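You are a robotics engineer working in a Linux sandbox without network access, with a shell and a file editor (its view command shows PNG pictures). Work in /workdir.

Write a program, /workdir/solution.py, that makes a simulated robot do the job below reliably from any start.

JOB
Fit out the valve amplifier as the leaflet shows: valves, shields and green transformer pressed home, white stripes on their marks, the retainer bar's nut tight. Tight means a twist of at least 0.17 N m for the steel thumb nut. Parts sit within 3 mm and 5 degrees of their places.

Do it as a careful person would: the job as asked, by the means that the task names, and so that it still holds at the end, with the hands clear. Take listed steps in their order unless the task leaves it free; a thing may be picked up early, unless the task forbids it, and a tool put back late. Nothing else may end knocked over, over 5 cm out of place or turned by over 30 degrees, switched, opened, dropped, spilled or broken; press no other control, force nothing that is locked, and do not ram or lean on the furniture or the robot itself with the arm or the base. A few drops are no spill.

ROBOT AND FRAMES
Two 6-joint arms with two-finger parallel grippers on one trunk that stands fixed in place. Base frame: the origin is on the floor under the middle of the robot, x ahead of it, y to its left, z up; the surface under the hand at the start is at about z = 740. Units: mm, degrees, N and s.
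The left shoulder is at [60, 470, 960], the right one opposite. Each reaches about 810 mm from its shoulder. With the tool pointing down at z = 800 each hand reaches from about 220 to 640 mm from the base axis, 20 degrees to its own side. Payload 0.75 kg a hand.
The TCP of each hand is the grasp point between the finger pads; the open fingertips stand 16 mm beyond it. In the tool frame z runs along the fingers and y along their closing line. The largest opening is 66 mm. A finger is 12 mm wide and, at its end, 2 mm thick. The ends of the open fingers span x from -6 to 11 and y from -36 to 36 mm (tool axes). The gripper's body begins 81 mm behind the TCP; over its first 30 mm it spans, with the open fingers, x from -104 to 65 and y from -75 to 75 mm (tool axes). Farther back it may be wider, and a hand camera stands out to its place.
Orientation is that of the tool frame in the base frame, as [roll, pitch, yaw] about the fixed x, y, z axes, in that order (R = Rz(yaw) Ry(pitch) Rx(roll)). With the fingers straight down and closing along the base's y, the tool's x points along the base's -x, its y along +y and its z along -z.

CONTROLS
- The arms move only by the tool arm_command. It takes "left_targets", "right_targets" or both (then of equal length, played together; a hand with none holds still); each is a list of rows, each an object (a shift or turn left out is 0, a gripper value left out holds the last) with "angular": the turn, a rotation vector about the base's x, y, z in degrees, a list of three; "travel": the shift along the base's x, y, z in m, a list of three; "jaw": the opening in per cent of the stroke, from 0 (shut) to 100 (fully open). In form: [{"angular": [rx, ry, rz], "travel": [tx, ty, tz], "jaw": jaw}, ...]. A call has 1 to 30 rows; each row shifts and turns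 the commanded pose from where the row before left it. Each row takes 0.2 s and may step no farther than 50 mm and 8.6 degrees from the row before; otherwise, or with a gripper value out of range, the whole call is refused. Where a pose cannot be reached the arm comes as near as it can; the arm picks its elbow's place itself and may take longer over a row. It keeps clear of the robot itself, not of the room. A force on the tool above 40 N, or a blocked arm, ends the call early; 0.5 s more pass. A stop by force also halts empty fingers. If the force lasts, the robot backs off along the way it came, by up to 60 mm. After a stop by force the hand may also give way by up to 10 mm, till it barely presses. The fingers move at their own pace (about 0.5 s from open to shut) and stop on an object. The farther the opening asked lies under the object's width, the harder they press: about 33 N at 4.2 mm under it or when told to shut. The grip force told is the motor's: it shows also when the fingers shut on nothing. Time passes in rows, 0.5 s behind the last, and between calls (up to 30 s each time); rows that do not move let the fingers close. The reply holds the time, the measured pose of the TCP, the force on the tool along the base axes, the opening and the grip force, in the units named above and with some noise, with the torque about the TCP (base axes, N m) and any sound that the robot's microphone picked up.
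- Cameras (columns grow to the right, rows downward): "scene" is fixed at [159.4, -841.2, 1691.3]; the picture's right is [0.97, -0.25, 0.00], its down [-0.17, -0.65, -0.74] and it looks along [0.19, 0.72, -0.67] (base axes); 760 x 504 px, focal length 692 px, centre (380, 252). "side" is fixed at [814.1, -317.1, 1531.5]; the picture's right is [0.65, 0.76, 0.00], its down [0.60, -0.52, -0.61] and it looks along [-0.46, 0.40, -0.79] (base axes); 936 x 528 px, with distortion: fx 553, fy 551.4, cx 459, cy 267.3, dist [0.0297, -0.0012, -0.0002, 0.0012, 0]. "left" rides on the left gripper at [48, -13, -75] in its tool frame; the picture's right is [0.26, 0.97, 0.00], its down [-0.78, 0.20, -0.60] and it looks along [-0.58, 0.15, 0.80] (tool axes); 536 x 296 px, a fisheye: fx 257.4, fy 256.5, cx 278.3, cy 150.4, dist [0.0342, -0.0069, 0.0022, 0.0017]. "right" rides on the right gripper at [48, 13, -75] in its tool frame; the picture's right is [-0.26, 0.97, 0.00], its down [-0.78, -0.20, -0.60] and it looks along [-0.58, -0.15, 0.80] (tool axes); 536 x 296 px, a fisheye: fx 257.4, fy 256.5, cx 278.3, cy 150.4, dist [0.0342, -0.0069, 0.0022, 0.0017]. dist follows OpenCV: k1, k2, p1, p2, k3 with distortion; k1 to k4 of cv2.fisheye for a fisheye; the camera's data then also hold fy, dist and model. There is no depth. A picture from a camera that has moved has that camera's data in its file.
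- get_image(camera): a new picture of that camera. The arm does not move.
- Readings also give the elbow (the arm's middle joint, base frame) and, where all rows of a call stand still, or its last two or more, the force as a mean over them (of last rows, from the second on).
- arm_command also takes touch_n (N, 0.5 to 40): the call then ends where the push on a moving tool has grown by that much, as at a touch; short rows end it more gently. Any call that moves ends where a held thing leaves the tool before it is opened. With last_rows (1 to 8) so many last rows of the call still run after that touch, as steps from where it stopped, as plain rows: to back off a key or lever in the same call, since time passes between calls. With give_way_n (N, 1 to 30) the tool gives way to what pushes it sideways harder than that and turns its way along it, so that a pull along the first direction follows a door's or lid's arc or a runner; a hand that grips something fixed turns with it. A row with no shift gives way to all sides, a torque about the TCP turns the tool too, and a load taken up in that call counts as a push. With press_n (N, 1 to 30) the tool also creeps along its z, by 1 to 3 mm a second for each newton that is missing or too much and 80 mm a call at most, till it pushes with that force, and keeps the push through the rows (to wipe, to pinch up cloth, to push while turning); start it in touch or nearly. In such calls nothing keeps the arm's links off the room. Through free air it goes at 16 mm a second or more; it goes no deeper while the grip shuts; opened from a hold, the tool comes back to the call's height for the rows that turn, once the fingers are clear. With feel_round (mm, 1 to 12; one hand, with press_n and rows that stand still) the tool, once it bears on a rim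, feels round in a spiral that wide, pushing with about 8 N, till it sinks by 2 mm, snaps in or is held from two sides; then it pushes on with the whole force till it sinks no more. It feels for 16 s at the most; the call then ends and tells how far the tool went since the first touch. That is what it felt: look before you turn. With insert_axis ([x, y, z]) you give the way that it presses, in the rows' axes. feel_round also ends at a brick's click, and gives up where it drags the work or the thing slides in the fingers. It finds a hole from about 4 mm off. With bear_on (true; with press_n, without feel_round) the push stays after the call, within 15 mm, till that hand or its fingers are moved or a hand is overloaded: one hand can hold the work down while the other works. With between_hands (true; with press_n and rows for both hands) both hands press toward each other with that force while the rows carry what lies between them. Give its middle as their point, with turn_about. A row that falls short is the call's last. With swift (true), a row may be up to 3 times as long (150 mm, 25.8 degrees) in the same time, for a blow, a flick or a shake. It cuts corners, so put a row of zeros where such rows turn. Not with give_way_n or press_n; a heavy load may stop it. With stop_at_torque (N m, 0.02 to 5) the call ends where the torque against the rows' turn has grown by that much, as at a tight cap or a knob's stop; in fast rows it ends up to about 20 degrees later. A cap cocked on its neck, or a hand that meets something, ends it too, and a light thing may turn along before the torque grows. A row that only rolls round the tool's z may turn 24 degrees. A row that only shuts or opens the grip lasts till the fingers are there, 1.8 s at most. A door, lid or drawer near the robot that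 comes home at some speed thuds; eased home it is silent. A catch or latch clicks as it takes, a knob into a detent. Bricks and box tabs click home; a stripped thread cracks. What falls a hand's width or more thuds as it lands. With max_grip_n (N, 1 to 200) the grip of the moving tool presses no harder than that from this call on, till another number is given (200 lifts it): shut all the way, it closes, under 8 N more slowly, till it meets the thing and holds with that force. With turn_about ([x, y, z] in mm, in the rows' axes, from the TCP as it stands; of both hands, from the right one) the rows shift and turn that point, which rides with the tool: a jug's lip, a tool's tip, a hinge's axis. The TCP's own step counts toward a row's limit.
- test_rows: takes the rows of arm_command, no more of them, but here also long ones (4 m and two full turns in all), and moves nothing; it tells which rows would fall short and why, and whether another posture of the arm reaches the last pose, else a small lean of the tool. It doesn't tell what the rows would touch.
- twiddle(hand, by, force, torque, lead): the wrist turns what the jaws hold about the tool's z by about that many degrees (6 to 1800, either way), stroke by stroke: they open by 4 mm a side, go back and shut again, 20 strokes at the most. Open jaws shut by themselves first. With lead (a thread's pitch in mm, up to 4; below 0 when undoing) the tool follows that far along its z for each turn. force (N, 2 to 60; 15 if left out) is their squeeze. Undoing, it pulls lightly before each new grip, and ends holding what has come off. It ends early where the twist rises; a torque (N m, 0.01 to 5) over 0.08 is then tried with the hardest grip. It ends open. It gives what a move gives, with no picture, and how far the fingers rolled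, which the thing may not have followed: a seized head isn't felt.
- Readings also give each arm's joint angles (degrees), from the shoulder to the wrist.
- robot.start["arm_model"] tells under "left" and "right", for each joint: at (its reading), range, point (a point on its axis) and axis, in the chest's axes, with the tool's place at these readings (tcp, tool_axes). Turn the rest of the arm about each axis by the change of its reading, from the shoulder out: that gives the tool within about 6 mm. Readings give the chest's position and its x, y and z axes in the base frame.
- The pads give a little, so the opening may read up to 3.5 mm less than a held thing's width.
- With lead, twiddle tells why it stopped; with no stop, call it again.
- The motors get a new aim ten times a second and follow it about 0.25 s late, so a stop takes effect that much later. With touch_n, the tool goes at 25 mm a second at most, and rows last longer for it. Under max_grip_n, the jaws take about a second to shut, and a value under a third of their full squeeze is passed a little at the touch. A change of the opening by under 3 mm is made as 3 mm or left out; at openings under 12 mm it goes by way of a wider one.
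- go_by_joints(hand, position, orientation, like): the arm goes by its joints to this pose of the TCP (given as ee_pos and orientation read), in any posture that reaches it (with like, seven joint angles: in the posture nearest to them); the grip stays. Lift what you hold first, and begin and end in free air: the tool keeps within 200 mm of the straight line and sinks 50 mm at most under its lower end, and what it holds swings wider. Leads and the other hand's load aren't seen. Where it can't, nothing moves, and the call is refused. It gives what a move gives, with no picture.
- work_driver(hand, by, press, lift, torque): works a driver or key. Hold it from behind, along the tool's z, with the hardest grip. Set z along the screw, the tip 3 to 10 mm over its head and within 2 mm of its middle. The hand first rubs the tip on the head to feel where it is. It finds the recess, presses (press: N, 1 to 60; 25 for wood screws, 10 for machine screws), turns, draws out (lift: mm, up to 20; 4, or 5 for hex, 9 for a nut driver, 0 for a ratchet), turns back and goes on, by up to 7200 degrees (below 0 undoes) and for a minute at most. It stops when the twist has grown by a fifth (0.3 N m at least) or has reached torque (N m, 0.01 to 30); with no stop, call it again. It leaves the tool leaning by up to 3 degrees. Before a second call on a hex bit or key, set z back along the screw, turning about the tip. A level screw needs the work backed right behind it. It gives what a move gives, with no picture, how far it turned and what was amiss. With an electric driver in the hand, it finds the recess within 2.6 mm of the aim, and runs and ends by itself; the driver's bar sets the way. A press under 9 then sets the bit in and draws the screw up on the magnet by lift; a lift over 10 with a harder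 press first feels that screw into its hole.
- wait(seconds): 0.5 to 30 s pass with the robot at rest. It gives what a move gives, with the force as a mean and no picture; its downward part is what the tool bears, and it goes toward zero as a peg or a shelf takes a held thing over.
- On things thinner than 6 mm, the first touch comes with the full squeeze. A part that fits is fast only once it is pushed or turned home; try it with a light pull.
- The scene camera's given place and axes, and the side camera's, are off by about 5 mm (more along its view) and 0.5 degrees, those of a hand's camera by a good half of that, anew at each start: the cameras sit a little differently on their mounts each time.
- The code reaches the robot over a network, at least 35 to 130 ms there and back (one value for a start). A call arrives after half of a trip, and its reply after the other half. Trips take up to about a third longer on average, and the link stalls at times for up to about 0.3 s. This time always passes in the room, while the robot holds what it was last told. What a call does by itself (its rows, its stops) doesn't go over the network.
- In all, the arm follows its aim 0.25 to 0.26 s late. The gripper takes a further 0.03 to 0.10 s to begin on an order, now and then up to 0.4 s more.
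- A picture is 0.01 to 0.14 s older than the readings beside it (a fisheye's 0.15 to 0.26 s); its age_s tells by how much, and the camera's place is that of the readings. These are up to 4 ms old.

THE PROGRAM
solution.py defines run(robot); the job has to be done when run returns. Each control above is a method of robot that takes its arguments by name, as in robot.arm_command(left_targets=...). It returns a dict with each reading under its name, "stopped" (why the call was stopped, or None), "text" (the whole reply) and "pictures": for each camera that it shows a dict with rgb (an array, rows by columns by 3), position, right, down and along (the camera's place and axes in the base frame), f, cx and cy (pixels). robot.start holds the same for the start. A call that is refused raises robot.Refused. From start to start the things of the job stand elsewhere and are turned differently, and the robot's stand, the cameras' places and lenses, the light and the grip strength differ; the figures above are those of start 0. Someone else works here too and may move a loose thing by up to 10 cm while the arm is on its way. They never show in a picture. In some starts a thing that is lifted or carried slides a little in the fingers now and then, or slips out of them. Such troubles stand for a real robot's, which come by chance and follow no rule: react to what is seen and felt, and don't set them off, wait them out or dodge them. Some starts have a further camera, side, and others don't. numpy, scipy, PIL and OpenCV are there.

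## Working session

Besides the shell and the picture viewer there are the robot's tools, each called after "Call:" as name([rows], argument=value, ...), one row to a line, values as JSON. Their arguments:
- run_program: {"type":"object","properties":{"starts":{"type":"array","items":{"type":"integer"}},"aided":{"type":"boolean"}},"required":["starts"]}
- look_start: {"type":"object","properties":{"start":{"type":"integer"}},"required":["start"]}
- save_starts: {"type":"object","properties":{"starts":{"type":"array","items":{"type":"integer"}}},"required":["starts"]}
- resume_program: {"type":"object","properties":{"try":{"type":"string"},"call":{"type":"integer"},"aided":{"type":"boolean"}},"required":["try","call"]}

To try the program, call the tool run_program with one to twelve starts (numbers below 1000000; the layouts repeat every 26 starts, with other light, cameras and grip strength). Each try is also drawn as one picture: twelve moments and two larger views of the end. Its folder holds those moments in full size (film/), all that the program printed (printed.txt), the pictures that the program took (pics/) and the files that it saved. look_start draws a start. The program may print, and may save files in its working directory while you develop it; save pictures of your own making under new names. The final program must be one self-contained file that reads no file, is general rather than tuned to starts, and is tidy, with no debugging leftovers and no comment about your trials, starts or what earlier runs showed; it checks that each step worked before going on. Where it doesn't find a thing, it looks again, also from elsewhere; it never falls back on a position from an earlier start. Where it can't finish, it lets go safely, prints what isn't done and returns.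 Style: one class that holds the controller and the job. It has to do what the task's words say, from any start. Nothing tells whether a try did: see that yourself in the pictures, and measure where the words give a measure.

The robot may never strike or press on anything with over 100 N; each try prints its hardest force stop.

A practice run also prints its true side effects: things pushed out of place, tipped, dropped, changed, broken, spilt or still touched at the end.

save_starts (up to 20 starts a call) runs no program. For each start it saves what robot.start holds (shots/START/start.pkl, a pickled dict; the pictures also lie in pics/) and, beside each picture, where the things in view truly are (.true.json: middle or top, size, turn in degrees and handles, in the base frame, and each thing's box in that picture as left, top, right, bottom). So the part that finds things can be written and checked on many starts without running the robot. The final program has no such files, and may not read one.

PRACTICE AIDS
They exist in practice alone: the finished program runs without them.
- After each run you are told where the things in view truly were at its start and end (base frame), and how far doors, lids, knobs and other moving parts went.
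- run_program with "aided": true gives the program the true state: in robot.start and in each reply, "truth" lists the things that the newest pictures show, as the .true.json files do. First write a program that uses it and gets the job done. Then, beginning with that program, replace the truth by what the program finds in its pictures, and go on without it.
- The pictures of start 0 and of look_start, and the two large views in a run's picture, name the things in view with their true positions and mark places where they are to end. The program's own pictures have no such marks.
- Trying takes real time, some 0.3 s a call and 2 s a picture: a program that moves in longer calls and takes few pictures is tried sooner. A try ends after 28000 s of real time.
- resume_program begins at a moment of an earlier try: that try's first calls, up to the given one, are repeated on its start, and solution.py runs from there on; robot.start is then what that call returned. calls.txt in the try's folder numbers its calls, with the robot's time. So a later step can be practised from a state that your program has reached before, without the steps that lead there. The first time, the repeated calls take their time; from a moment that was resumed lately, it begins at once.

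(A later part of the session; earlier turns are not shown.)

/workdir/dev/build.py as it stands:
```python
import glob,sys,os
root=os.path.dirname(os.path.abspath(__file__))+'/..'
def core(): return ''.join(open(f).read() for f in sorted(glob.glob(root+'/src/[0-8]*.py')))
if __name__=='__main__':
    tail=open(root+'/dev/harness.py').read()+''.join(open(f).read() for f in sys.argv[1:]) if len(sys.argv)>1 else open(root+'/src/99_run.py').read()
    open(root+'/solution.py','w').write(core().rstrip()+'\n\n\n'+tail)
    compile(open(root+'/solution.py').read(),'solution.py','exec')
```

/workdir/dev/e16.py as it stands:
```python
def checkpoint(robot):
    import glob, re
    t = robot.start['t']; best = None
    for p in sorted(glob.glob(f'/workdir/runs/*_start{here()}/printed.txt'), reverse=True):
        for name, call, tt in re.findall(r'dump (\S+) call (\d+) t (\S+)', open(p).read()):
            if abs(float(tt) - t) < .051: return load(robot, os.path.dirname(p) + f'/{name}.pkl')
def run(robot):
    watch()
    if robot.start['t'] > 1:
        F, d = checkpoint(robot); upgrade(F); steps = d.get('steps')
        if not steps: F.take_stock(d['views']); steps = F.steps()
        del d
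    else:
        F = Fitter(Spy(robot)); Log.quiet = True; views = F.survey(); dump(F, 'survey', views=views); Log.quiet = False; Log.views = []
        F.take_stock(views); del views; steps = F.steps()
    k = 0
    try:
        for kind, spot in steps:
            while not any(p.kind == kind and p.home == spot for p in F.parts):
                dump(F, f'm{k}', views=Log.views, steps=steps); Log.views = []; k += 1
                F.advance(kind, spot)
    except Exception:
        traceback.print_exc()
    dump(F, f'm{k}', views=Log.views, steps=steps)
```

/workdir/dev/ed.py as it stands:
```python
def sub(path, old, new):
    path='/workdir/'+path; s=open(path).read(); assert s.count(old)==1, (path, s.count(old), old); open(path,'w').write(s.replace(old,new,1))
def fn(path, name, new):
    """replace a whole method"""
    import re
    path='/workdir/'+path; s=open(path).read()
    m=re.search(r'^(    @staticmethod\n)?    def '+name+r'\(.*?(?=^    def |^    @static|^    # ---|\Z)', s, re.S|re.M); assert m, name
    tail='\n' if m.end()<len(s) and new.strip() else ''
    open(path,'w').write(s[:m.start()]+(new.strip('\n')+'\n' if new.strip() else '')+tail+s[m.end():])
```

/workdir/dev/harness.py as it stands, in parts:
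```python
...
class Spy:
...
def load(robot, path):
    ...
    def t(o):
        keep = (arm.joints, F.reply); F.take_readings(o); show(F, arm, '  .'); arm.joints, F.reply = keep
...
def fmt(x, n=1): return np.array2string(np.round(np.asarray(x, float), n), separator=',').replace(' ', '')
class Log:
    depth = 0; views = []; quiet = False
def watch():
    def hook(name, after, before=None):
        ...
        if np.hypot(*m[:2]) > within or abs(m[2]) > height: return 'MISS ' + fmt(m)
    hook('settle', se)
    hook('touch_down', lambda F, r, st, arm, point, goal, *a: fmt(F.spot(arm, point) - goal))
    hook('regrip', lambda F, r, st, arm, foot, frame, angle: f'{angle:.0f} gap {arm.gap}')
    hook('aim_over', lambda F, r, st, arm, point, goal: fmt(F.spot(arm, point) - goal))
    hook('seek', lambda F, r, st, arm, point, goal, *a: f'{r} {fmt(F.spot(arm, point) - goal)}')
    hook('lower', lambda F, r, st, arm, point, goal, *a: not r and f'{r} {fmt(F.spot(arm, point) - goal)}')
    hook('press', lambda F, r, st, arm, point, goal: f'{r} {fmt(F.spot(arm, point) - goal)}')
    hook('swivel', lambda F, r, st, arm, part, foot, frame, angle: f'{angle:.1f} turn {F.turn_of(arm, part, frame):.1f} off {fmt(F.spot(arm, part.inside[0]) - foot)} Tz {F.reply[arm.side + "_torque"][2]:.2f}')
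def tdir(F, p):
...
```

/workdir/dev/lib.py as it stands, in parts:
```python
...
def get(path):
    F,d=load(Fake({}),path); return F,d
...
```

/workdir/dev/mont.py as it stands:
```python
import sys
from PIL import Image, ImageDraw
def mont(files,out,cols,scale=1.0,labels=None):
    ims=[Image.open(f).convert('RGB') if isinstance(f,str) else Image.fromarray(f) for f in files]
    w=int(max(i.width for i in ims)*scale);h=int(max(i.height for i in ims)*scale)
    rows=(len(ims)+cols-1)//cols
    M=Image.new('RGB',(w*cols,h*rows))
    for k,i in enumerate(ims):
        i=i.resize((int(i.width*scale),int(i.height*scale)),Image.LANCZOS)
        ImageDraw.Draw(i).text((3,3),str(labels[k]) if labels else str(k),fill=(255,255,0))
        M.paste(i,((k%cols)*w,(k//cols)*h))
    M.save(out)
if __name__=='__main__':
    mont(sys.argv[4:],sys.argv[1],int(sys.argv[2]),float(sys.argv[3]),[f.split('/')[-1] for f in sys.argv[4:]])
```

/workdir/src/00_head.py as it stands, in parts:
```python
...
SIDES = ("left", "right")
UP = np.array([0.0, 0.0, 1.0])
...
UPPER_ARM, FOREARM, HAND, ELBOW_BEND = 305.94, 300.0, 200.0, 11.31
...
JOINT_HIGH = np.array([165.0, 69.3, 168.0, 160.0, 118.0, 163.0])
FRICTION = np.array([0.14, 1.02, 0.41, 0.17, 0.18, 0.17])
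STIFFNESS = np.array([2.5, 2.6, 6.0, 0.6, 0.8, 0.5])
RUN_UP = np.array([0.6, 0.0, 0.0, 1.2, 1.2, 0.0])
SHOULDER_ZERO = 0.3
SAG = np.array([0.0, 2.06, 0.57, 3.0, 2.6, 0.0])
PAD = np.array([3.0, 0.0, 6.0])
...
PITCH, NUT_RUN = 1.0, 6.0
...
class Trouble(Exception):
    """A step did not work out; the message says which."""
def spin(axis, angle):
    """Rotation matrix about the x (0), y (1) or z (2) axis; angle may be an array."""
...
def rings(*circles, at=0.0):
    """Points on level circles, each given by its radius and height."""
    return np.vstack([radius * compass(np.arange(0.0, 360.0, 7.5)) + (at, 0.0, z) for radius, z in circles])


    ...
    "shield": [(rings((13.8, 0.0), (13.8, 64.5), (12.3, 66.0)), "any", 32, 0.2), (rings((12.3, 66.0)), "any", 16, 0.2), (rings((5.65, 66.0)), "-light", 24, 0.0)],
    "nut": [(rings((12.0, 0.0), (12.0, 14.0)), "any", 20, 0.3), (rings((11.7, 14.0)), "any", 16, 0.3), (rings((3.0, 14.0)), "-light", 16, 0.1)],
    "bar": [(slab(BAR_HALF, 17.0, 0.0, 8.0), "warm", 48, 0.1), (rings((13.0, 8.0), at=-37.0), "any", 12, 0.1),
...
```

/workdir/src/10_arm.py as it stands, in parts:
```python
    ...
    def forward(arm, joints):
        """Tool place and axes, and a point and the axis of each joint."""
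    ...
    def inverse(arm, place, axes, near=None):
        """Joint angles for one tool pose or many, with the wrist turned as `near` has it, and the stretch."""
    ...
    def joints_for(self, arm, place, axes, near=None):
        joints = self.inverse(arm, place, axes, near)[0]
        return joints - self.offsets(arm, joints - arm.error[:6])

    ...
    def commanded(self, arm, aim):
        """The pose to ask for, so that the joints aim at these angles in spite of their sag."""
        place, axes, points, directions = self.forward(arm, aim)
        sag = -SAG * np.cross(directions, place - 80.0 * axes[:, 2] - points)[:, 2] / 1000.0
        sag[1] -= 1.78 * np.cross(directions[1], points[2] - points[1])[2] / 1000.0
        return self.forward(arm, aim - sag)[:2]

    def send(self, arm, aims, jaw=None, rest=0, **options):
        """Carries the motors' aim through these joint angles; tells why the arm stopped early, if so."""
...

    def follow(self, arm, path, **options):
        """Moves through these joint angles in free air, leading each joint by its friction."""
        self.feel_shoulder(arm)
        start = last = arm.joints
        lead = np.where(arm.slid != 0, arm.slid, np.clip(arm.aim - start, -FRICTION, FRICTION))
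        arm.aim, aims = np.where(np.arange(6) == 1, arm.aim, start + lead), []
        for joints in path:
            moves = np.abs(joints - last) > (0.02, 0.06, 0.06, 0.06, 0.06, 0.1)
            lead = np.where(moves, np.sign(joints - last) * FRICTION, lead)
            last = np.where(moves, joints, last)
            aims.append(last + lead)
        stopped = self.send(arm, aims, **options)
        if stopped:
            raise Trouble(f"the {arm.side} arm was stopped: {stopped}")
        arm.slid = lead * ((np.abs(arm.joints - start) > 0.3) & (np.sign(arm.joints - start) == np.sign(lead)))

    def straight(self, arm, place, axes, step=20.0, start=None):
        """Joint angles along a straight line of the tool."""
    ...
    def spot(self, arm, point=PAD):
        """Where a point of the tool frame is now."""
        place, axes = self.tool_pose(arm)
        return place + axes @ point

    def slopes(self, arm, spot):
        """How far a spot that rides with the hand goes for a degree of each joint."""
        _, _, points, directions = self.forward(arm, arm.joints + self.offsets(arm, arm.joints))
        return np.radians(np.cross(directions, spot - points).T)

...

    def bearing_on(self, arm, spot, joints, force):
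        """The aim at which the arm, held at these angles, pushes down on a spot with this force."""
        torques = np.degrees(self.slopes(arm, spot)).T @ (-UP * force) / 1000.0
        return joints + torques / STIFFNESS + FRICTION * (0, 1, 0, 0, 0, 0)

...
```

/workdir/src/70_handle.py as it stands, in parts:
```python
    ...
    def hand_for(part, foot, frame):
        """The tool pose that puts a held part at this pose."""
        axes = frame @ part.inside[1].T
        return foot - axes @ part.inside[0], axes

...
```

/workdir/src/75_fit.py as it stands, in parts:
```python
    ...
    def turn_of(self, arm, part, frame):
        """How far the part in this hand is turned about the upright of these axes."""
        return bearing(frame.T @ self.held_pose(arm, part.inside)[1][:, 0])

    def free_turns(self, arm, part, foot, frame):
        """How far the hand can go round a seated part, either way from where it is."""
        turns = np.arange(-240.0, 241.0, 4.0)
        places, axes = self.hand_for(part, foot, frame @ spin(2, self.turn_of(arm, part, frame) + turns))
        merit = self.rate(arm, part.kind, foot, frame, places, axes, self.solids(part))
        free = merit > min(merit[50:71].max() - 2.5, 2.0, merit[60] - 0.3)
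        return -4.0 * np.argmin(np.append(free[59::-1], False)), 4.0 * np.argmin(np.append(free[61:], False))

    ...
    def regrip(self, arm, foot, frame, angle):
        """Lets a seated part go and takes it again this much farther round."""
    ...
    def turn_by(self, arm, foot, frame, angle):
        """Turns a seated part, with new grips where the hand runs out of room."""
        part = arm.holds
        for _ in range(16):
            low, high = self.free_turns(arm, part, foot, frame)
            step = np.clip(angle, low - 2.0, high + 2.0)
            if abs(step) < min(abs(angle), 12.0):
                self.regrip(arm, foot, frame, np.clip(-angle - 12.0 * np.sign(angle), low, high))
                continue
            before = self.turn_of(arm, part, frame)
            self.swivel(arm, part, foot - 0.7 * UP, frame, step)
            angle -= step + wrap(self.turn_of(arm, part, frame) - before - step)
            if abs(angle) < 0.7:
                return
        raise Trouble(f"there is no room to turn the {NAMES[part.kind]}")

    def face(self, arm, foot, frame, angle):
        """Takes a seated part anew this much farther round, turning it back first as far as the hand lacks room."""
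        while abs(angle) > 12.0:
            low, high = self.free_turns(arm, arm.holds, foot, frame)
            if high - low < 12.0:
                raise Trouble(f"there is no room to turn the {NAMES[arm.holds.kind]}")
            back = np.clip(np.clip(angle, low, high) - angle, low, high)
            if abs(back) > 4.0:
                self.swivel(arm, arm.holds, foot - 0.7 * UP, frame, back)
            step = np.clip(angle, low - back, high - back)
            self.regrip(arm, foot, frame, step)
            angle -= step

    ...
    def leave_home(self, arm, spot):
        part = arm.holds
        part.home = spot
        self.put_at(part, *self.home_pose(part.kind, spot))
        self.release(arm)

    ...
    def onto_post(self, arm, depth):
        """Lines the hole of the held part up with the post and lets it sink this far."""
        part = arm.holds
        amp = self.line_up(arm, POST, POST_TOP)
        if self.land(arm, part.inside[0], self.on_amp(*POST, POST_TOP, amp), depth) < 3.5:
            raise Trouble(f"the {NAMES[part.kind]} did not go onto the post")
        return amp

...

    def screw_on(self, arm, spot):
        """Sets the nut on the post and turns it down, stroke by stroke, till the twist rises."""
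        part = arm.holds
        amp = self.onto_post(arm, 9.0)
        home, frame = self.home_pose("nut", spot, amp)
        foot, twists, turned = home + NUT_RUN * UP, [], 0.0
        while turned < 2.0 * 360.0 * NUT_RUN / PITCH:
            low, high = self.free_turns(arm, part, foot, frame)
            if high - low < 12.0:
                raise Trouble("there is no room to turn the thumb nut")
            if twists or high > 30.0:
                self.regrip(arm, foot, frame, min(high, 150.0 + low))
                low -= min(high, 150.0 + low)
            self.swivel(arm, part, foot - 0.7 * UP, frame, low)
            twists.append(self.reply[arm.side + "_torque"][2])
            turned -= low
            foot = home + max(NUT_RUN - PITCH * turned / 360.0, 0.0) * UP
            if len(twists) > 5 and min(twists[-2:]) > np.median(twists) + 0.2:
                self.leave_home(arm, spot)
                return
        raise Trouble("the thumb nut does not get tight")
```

View /tmp/m.png

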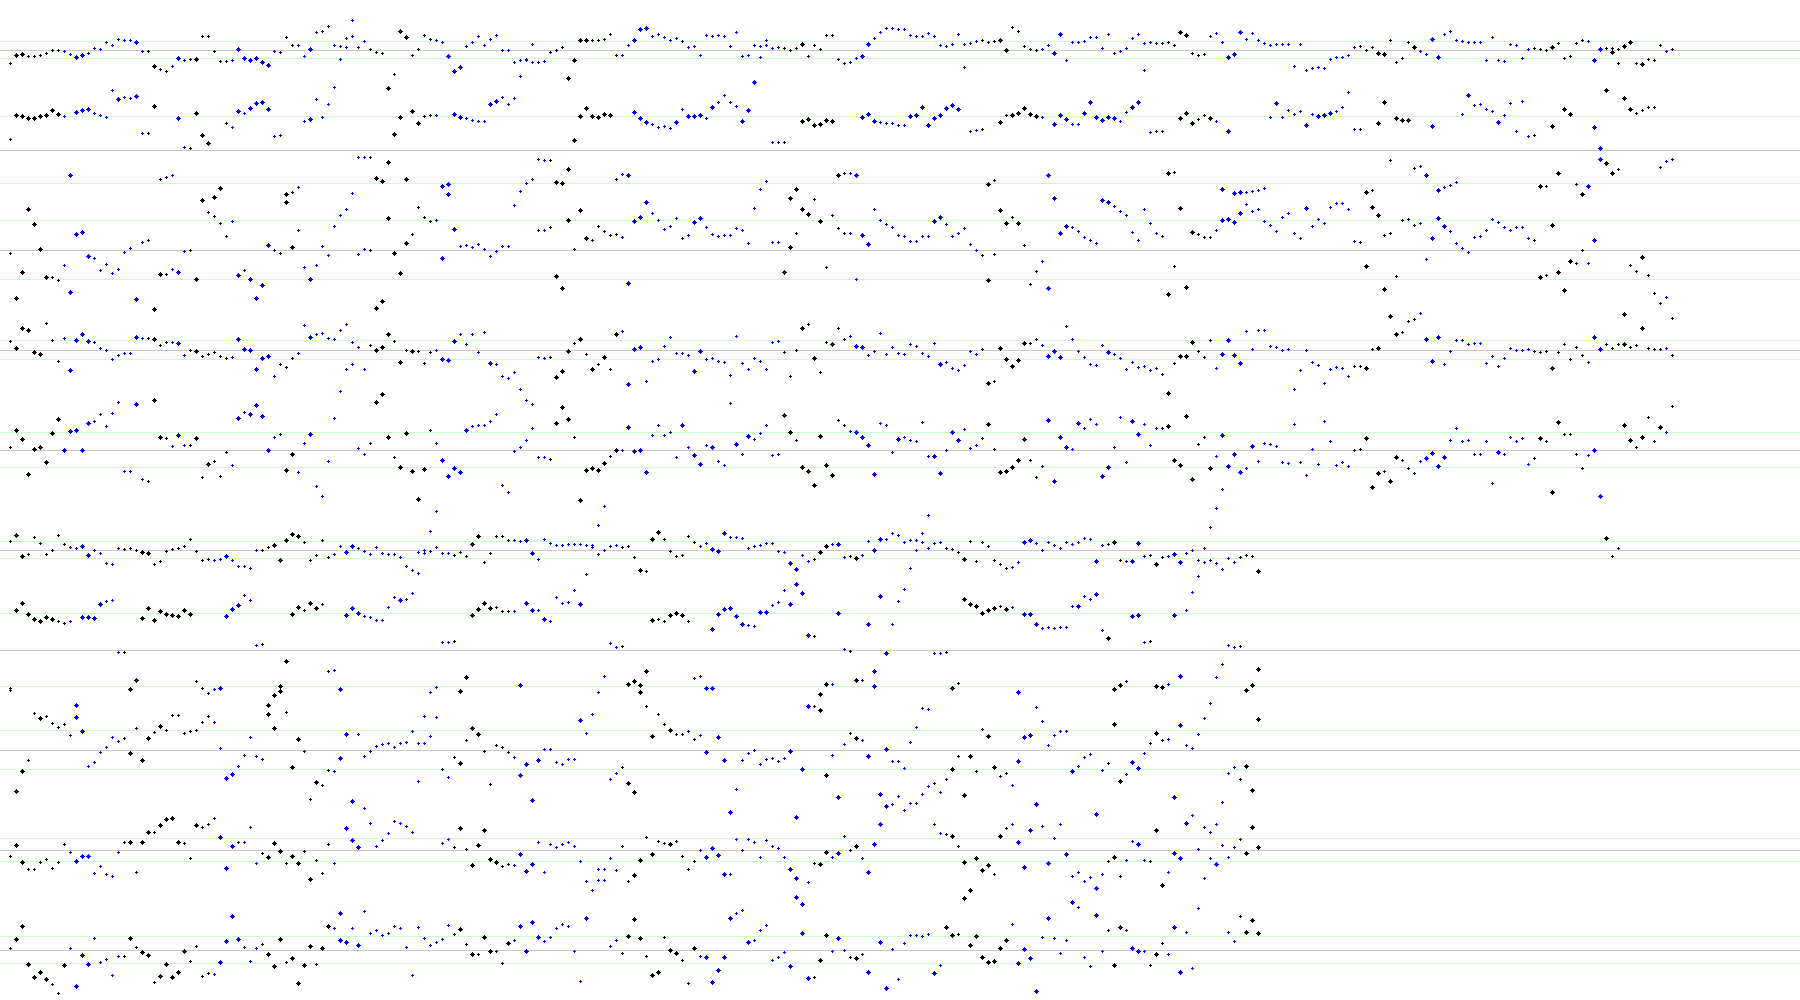

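```bash
cd /workdir/dev; cat > cmdfit3.py <<'E'
from lib import *
F,d=get('/workdir/runs/040_start0/m1.pkl')
S=pickle.load(open('/tmp/S.pkl','rb'))
def sagof(arm,aim):
    place, axes, points, directions = F.forward(arm, aim)
    sag = -SAG * np.cross(directions, place - 80.0 * axes[:, 2] - points)[:, 2] / 1000.0
    sag[1] -= 1.78 * np.cross(directions[1], points[2] - points[1])[2] / 1000.0
    return sag
def sim(est):
    E=[];E2=[]
    for side in SIDES:
        arm=F.arms[side]; X=S[side]; aim=X[0].J.copy(); st={}
        for a,x in zip(X,X[1:]):
            P,A=F.commanded(arm,aim); P=P+x.dP-a.dP; A=x.dA@a.dA.T@A
            q=F.inverse(arm,P,A,x.J)[0]; aim=q+sagof(arm,q+sagof(arm,q))
            tr=aim-x.J
            ex=tr[2]-np.clip(tr[2],-.4,.4)
            if abs(x.dJ[1])>.25 and abs(x.tq[1]/2.6+.3)<1.5 and abs(x.tq[1]/2.6+.3)>.6: E.append((np.sign(x.tq[1]/2.6+.3),tr[1]+.5*ex,x.grip>10,np.abs(x.dJ).max()<5))
            aim=est(aim,x,st)
    E=np.array(E,float); out=[]
    for sel in (E[:,3]>0,E[:,3]==0):
        r=np.concatenate([E[sel&(E[:,0]==s),1]-np.median(E[sel&(E[:,0]==s),1]) for s in (1,-1)])
        out.append('med %+.2f %+.2f mad %.2f rms %.2f p97 %.2f'%(np.median(E[sel&(E[:,0]==1),1]),np.median(E[sel&(E[:,0]==-1),1]),1.48*np.median(np.abs(r)),r.std(),np.quantile(np.abs(r),.97)))
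    return ' | '.join(out)
def make(g,ge=0,clipw=True,band=.41,lim=9,free=0):
    def est(aim,x,st):
        aim=aim.copy(); tr=aim-x.J
        if clipw:
            for j in (0,3,4,5): aim[j]=x.J[j]+np.clip(tr[j],-FRICTION[j],FRICTION[j])
        d=x.tq[2]/6-tr[2]; c=d-np.clip(d,-band,band); c+=ge*(d-c); aim[2]+=c; aim[1]-=.5*c*(x.J[2]<70)
        d=x.J[1]+.3+x.tq[1]/2.6-aim[1]; aim[1]+=g*np.clip(d,-lim,lim)
        return aim
    return est
print('none',sim(lambda aim,x,st:aim))
for g in (0,.15,.3,.5,.7,1):
    for ge in (0,.3): print(g,ge,sim(make(g,ge)))
print('lim',sim(make(.5,.3,lim=.4)))
print('lim',sim(make(.7,.3,lim=.3)))
E
python3 cmdfit3.py
```

```text
none med +1.20 -1.09 mad 0.36 rms 0.36 p97 0.69 | med +1.25 -1.07 mad 0.37 rms 0.37 p97 0.70
0 0 med +1.27 -1.17 mad 0.25 rms 0.26 p97 0.59 | med +1.15 -1.16 mad 0.29 rms 0.31 p97 0.60
0 0.3 med +1.24 -1.18 mad 0.26 rms 0.29 p97 0.63 | med +1.17 -1.18 mad 0.31 rms 0.33 p97 0.57
0.15 0 med +1.14 -1.13 mad 0.20 rms 0.21 p97 0.44 | med +1.20 -1.13 mad 0.20 rms 0.27 p97 0.59
0.15 0.3 med +1.14 -1.12 mad 0.20 rms 0.22 p97 0.44 | med +1.21 -1.13 mad 0.18 rms 0.27 p97 0.60
0.3 0 med +1.08 -1.15 mad 0.20 rms 0.21 p97 0.44 | med +1.21 -1.10 mad 0.24 rms 0.28 p97 0.64
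0.3 0.3 med +1.06 -1.12 mad 0.20 rms 0.21 p97 0.44 | med +1.20 -1.06 mad 0.18 rms 0.27 p97 0.67
0.5 0 med +1.05 -1.11 mad 0.21 rms 0.22 p97 0.50 | med +1.21 -1.06 mad 0.29 rms 0.29 p97 0.69
0.5 0.3 med +1.03 -1.12 mad 0.21 rms 0.22 p97 0.50 | med +1.23 -1.05 mad 0.23 rms 0.28 p97 0.70
0.7 0 med +1.04 -1.06 mad 0.20 rms 0.23 p97 0.52 | med +1.21 -1.08 mad 0.30 rms 0.32 p97 0.72
0.7 0.3 med +1.01 -1.11 mad 0.21 rms 0.22 p97 0.50 | med +1.20 -1.10 mad 0.25 rms 0.31 p97 0.74
1 0 med +1.00 -1.08 mad 0.23 rms 0.25 p97 0.53 | med +1.18 -1.10 mad 0.31 rms 0.37 p97 0.83
1 0.3 med +0.99 -1.09 mad 0.23 rms 0.24 p97 0.53 | med +1.15 -1.17 mad 0.28 rms 0.37 p97 0.88
lim med +1.04 -1.13 mad 0.20 rms 0.21 p97 0.49 | med +1.18 -1.08 mad 0.20 rms 0.26 p97 0.67
lim med +1.03 -1.12 mad 0.21 rms 0.21 p97 0.51 | med +1.17 -1.10 mad 0.21 rms 0.26 p97 0.65
```

```bash
cd /workdir/dev; cat > /tmp/e.py <<'E'
from ed import *
fn('src/10_arm.py','feel_shoulder','''
    def feel_trail(self, arm):
        """Blends what their torques tell of the shoulder's and the elbow's aim into what is believed of it."""
        place, axes, points, directions = self.forward(arm, arm.joints)
        force = np.array(self.reply.get(arm.side + "_mean force") or self.reply[arm.side + "_force"], float)
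        torques = self.reply[arm.side + "_torque"] + np.cross(place - HAND * axes[:, 2] - points, force) / 1000.0
        news = arm.joints - np.sum(torques * directions, axis=1) / STIFFNESS - arm.aim
        bend = news[2] - 0.7 * np.clip(news[2], -0.4, 0.4)
        lift = news[1] + SHOULDER_ZERO + 0.5 * bend
        arm.aim = arm.aim + (0.0, 0.45 * np.clip(lift, -0.5, 0.5) + lift - np.clip(lift, -0.9, 0.9) - 0.5 * bend, bend, 0.0, 0.0, 0.0)
''')
import re
s=open('/workdir/src/10_arm.py').read().replace('feel_shoulder','feel_trail'); open('/workdir/src/10_arm.py','w').write(s)
fn('src/10_arm.py','follow','''
    def follow(self, arm, path, **options):
        """Moves through these joint angles in free air, leading each joint by its friction."""
        self.feel_trail(arm)
        start = last = arm.joints
        lead = np.where((arm.slid != 0) & ~FELT, arm.slid, np.clip(arm.aim - start, -FRICTION, FRICTION))
        arm.aim, aims = np.where(FELT, arm.aim, start + lead), []
        for joints in path:
            moves = np.abs(joints - last) > (0.02, 0.06, 0.06, 0.06, 0.06, 0.1)
            lead = np.where(moves, np.sign(joints - last) * FRICTION, lead)
            last = np.where(moves, joints, last)
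            aims.append(last + lead)
        stopped = self.send(arm, aims, **options)
        if stopped:
            raise Trouble(f"the {arm.side} arm was stopped: {stopped}")
        arm.slid = lead * ((np.abs(arm.joints - start) > 0.3) & (np.sign(arm.joints - start) == np.sign(lead)))
''')
sub('src/00_head.py','FRICTION = np.array([0.14, 1.02, 0.41,','FRICTION = np.array([0.14, 1.07, 0.41,')
sub('src/00_head.py','SHOULDER_ZERO = 0.3\n','FELT, SHOULDER_ZERO = np.array([False, True, True, False, False, False]), 0.3\n')
sub('src/00_head.py','"nut": [(rings((12.0, 0.0), (12.0, 14.0))','"nut": [(rings((12.0, 4.0), (12.0, 14.0))')
fn('src/10_arm.py','bearing_on','''
    def strain(self, arm, spot, force):
        """How far the joints give when the arm pushes down on a spot with this force."""
        return np.degrees(self.slopes(arm, spot)).T @ (-UP * force) / 1000.0 / STIFFNESS

    def bearing_on(self, arm, spot, joints, force):
        """The aim at which the arm, held at these angles, pushes down on a spot with this force."""
        return joints + self.strain(arm, spot, force) + FRICTION * (0, 1, 0, 0, 0, 0)
''')
fn('src/75_fit.py','swivel','''
    def swivel(self, arm, foot, frame, angle):
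        """Carries the hand round the axis of the seated part that it holds, bearing on it lightly."""
        part, strain = arm.holds, self.strain(arm, foot, 2.0)
        start, joints, path = self.turn_of(arm, part, frame), arm.joints, []
        count = int(abs(angle) / 6.0) + 1
        for share in np.arange(1, count + 1) / count:
            joints = self.joints_for(arm, *self.hand_for(part, foot, frame @ spin(2, start + share * angle)), joints)
            path.append(joints + strain)
        self.follow(arm, path, rest=2)
''')
sub('src/75_fit.py','self.swivel(arm, part, foot - 0.7 * UP, frame, step)','self.swivel(arm, foot, frame, step)')
sub('src/75_fit.py','self.swivel(arm, arm.holds, foot - 0.7 * UP, frame, back)','self.swivel(arm, foot, frame, back)')
fn('src/75_fit.py','screw_on','''
    def screw_on(self, arm, spot):
        """Sets the nut on the post and turns it down, stroke by stroke, till the twist rises."""
        part = arm.holds
        frame = self.onto_post(arm, 9.0)[1]
        seat, twists, turned = self.spot(arm, part.inside[0]), [], 0.0
        while turned < 2.0 * 360.0 * NUT_RUN / PITCH:
            foot = seat - min(PITCH * turned / 360.0, NUT_RUN) * UP
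            low, high = self.free_turns(arm, part, foot, frame)
            if high - low < 12.0:
                raise Trouble("there is no room to turn the thumb nut")
            if twists or low > -20.0:
                self.regrip(arm, foot, frame, min(high, 150.0 + low))
                low -= min(high, 150.0 + low)
            self.swivel(arm, foot, frame, low)
            twists.append(self.reply[arm.side + "_torque"][2])
            turned -= low
            if len(twists) > 5 and min(twists[-2:]) > np.median(twists) + 0.2:
                self.leave_home(arm, spot)
                return
        raise Trouble("the thumb nut does not get tight")
''')
sub('dev/harness.py',"""hook('swivel', lambda F, r, st, arm, part, foot, frame, angle: f'{angle:.1f} turn {F.turn_of(arm, part, frame):.1f} off {fmt(F.spot(arm, part.inside[0]) - foot)} Tz {F.reply[arm.side + "_torque"][2]:.2f}')""",
"""def sw(F, r, st, arm, foot, frame, angle):
        m = f'{angle:.1f} turn {F.turn_of(arm, arm.holds, frame):.1f} off {fmt(F.spot(arm, arm.holds.inside[0]) - foot)} Tz {F.reply[arm.side + "_torque"][2]:.2f}'
        if arm.holds.kind == 'nut' and F.robot.truth and Log.nut:
            F.robot.get_image(camera='side'); m += ' ' + ' '.join(f"{t['name'][:9]} {fmt(t['centre'], 0)} {t['yaw']}" for t in F.robot.truth if t['name'][:5] in ('steel', 'retai') or 'valve ampl' in t['name']) + ' large ' + str([t['centre'][2] for t in F.robot.truth if 'large' in t['name']])
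        return m
    hook('swivel', sw)""")
sub('dev/harness.py','depth = 0; views = []; quiet = False','depth = 0; views = []; quiet = False; nut = True')
E
PYTHONPATH=$PYTHONPATH:. python3 /tmp/e.py; cd ..; python3 dev/build.py dev/e16.py
```

```text
(no output)
```

Call:
resume_program(try="038_start0", call=580, aided=true)

```text
start 0: the program ran to its end; ended at 1206 s after 200 calls; force stops 0; side effects: va bar is still touched; picture: runs/041_start0/film.png
truly, at the start (base frame, mm): valve amplifier middle [461.0, 57.0, 822.0], turned -93.0 degrees; retainer bar middle [317.0, -125.0, 756.0], turned -80.0 degrees; large valve middle [610.0, -66.0, 787.0], turned -35.0 degrees; large valve middle [622.0, -154.0, 787.0], turned 85.0 degrees; small valve middle [604.0, -13.0, 768.0], turned -164.0 degrees; small valve middle [271.0, -24.0, 768.0], turned -52.0 degrees; small valve middle [561.0, -206.0, 768.0], turned 65.0 degrees; green transformer middle [393.0, -161.0, 781.0], turned -65.0 degrees; valve shield middle [309.0, 85.0, 773.0], turned 87.0 degrees; valve shield middle [326.0, 140.0, 773.0], turned -177.0 degrees; valve shield middle [342.0, 202.0, 773.0], turned 31.0 degrees; steel thumb nut middle [263.0, 230.0, 747.0], turned -92.0 degrees; orange block middle [410.0, 263.0, 765.0], turned -94.0 degrees; short cream block middle [330.0, 263.0, 752.0], turned -90.0 degrees; wooden rest middle [317.0, -125.0, 746.0], turned 10.0 degrees; teal block middle [410.0, 337.0, 777.0], turned -98.0 degrees
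truly, at the end (base frame, mm): valve amplifier middle [461.0, 57.0, 822.0], turned -93.0 degrees; retainer bar middle [499.0, 18.0, 888.0], turned -93.0 degrees; large valve middle [497.0, -19.0, 840.0], turned -90.0 degrees; large valve middle [501.0, 55.0, 840.0], turned -94.0 degrees; small valve middle [418.0, 33.0, 824.0], turned 151.0 degrees; green transformer middle [415.0, -21.0, 824.0], turned -94.0 degrees; valve shield middle [423.0, 137.0, 824.0], turned 22.0 degrees; valve shield middle [421.0, 85.0, 824.0], turned 163.0 degrees; valve shield middle [418.0, 33.0, 823.0], turned 74.0 degrees; steel thumb nut middle [499.0, 18.0, 901.0], turned 153.0 degrees; valve rack middle [469.0, -131.0, 751.0], turned -90.0 degrees; wooden rest middle [317.0, -125.0, 746.0], turned 10.0 degrees; orange block middle [490.0, 263.0, 765.0], turned -88.0 degrees; tall brown block middle [570.0, 263.0, 790.0], turned -86.0 degrees; amplifier leaflet middle [767.0, 37.0, 873.0], turned -86.0 degrees; orange block middle [410.0, 263.0, 765.0], turned -94.0 degrees
0.0]
  #700 regrip(10) 84 gap 23.5
  #702 swivel(2) -84.0 turn 172.8 off [0.3,0.2,0.1] Tz 0.15 valve amp [461.,57.,822.] -93.0 retainer  [498.,19.,888.] -92.0 steel thu [499.,18.,903.] -39.0 large [840.0, 840.0]
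  #712 regrip(10) 84 gap 23.0
  #714 swivel(2) -84.0 turn 88.9 off [0.3,-0.1,-0.1] Tz 0.16 valve amp [461.,57.,822.] -93.0 retainer  [498.,19.,888.] -92.0 steel thu [499.,18.,902.] -128.0 large [840.0, 840.0]
  #723 regrip(9) 84 gap 23.2
  #725 swivel(2) -84.0 turn 5.4 off [0.2,0.2,-0.2] Tz 0.15 valve amp [461.,57.,822.] -93.0 retainer  [498.,19.,888.] -92.0 steel thu [499.,18.,902.] 143.0 large [840.0, 840.0]
  #734 settle(2) MISS [0.1,1.,-1.9]
  #735 regrip(10) 80 gap 22.8
  #737 swivel(2) -80.0 turn -74.1 off [0.3,-0.3,0.3] Tz 0.25 valve amp [461.,57.,822.] -93.0 retainer  [499.,18.,888.] -95.0 steel thu [499.,18.,902.] 52.0 large [840.0, 840.0]
  #745 regrip(8) 84 gap 23.0
  #747 swivel(2) -84.0 turn -157.4 off [0.1,0.4,0.1] Tz 0.15 valve amp [461.,57.,822.] -93.0 retainer  [499.,18.,888.] -93.0 steel thu [499.,18.,902.] -35.0 large [840.0, 840.0]
  #756 regrip(9) 84 gap 23.0
  #758 swivel(2) -84.0 turn 119.3 off [0.,0.2,-0.1] Tz 0.20 valve amp [461.,57.,822.] -93.0 retainer  [499.,18.,888.] -94.0 steel thu [499.,18.,901.] -124.0 large [840.0, 840.0]
  #767 regrip(9) 84 gap 22.5
  #769 swivel(2) -88.0 turn 31.9 off [-0.1,-0.3,0.2] Tz 0.18 valve amp [461.,57.,822.] -93.0 retainer  [500.,18.,888.] -92.0 steel thu [499.,18.,901.] 143.0 large [840.0, 840.0]
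  regrip raised: the fingers did not close on the thumb nut
Traceback (most recent call last):
  File "solution.py", line 2009, in run
    F.advance(kind, spot)
    ~~~~~~~~~^^^^^^^^^^^^
  File "solution.py", line 1746, in advance
    {"shield": self.cover, "bar": self.lay_bar, "nut": self.screw_on}.get(kind, self.plug_in)(move.arm, spot)
    ~~~~~~~~~~~~~~~~~~~~~~~~~~~~~~~~~~~~~~~~~~~~~~~~~~~~~~~~~~~~~~~~~~~~~~~~~~~~~~~~~~~~~~~~~^^^^^^^^^^^^^^^^
  File "solution.py", line 1709, in screw_on
    self.regrip(arm, foot, frame, min(high, 150.0 + low))
    ~~~~~~~~~~~^^^^^^^^^^^^^^^^^^^^^^^^^^^^^^^^^^^^^^^^^^
  File "solution.py", line 1924, in g
    try: r = f(self, *a, **k)
             ~^^^^^^^^^^^^^^^
  File "solution.py", line 1574, in regrip
    self.clasp(arm, part)
    ~~~~~~~~~~^^^^^^^^^^^
  File "solution.py", line 1412, in clasp
    raise Trouble(f"the fingers did not close on the {NAMES[part.kind]}")
<run_path>.Trouble: the fingers did not close on the thumb nut
dump m1 call 780 t 1206.0
```

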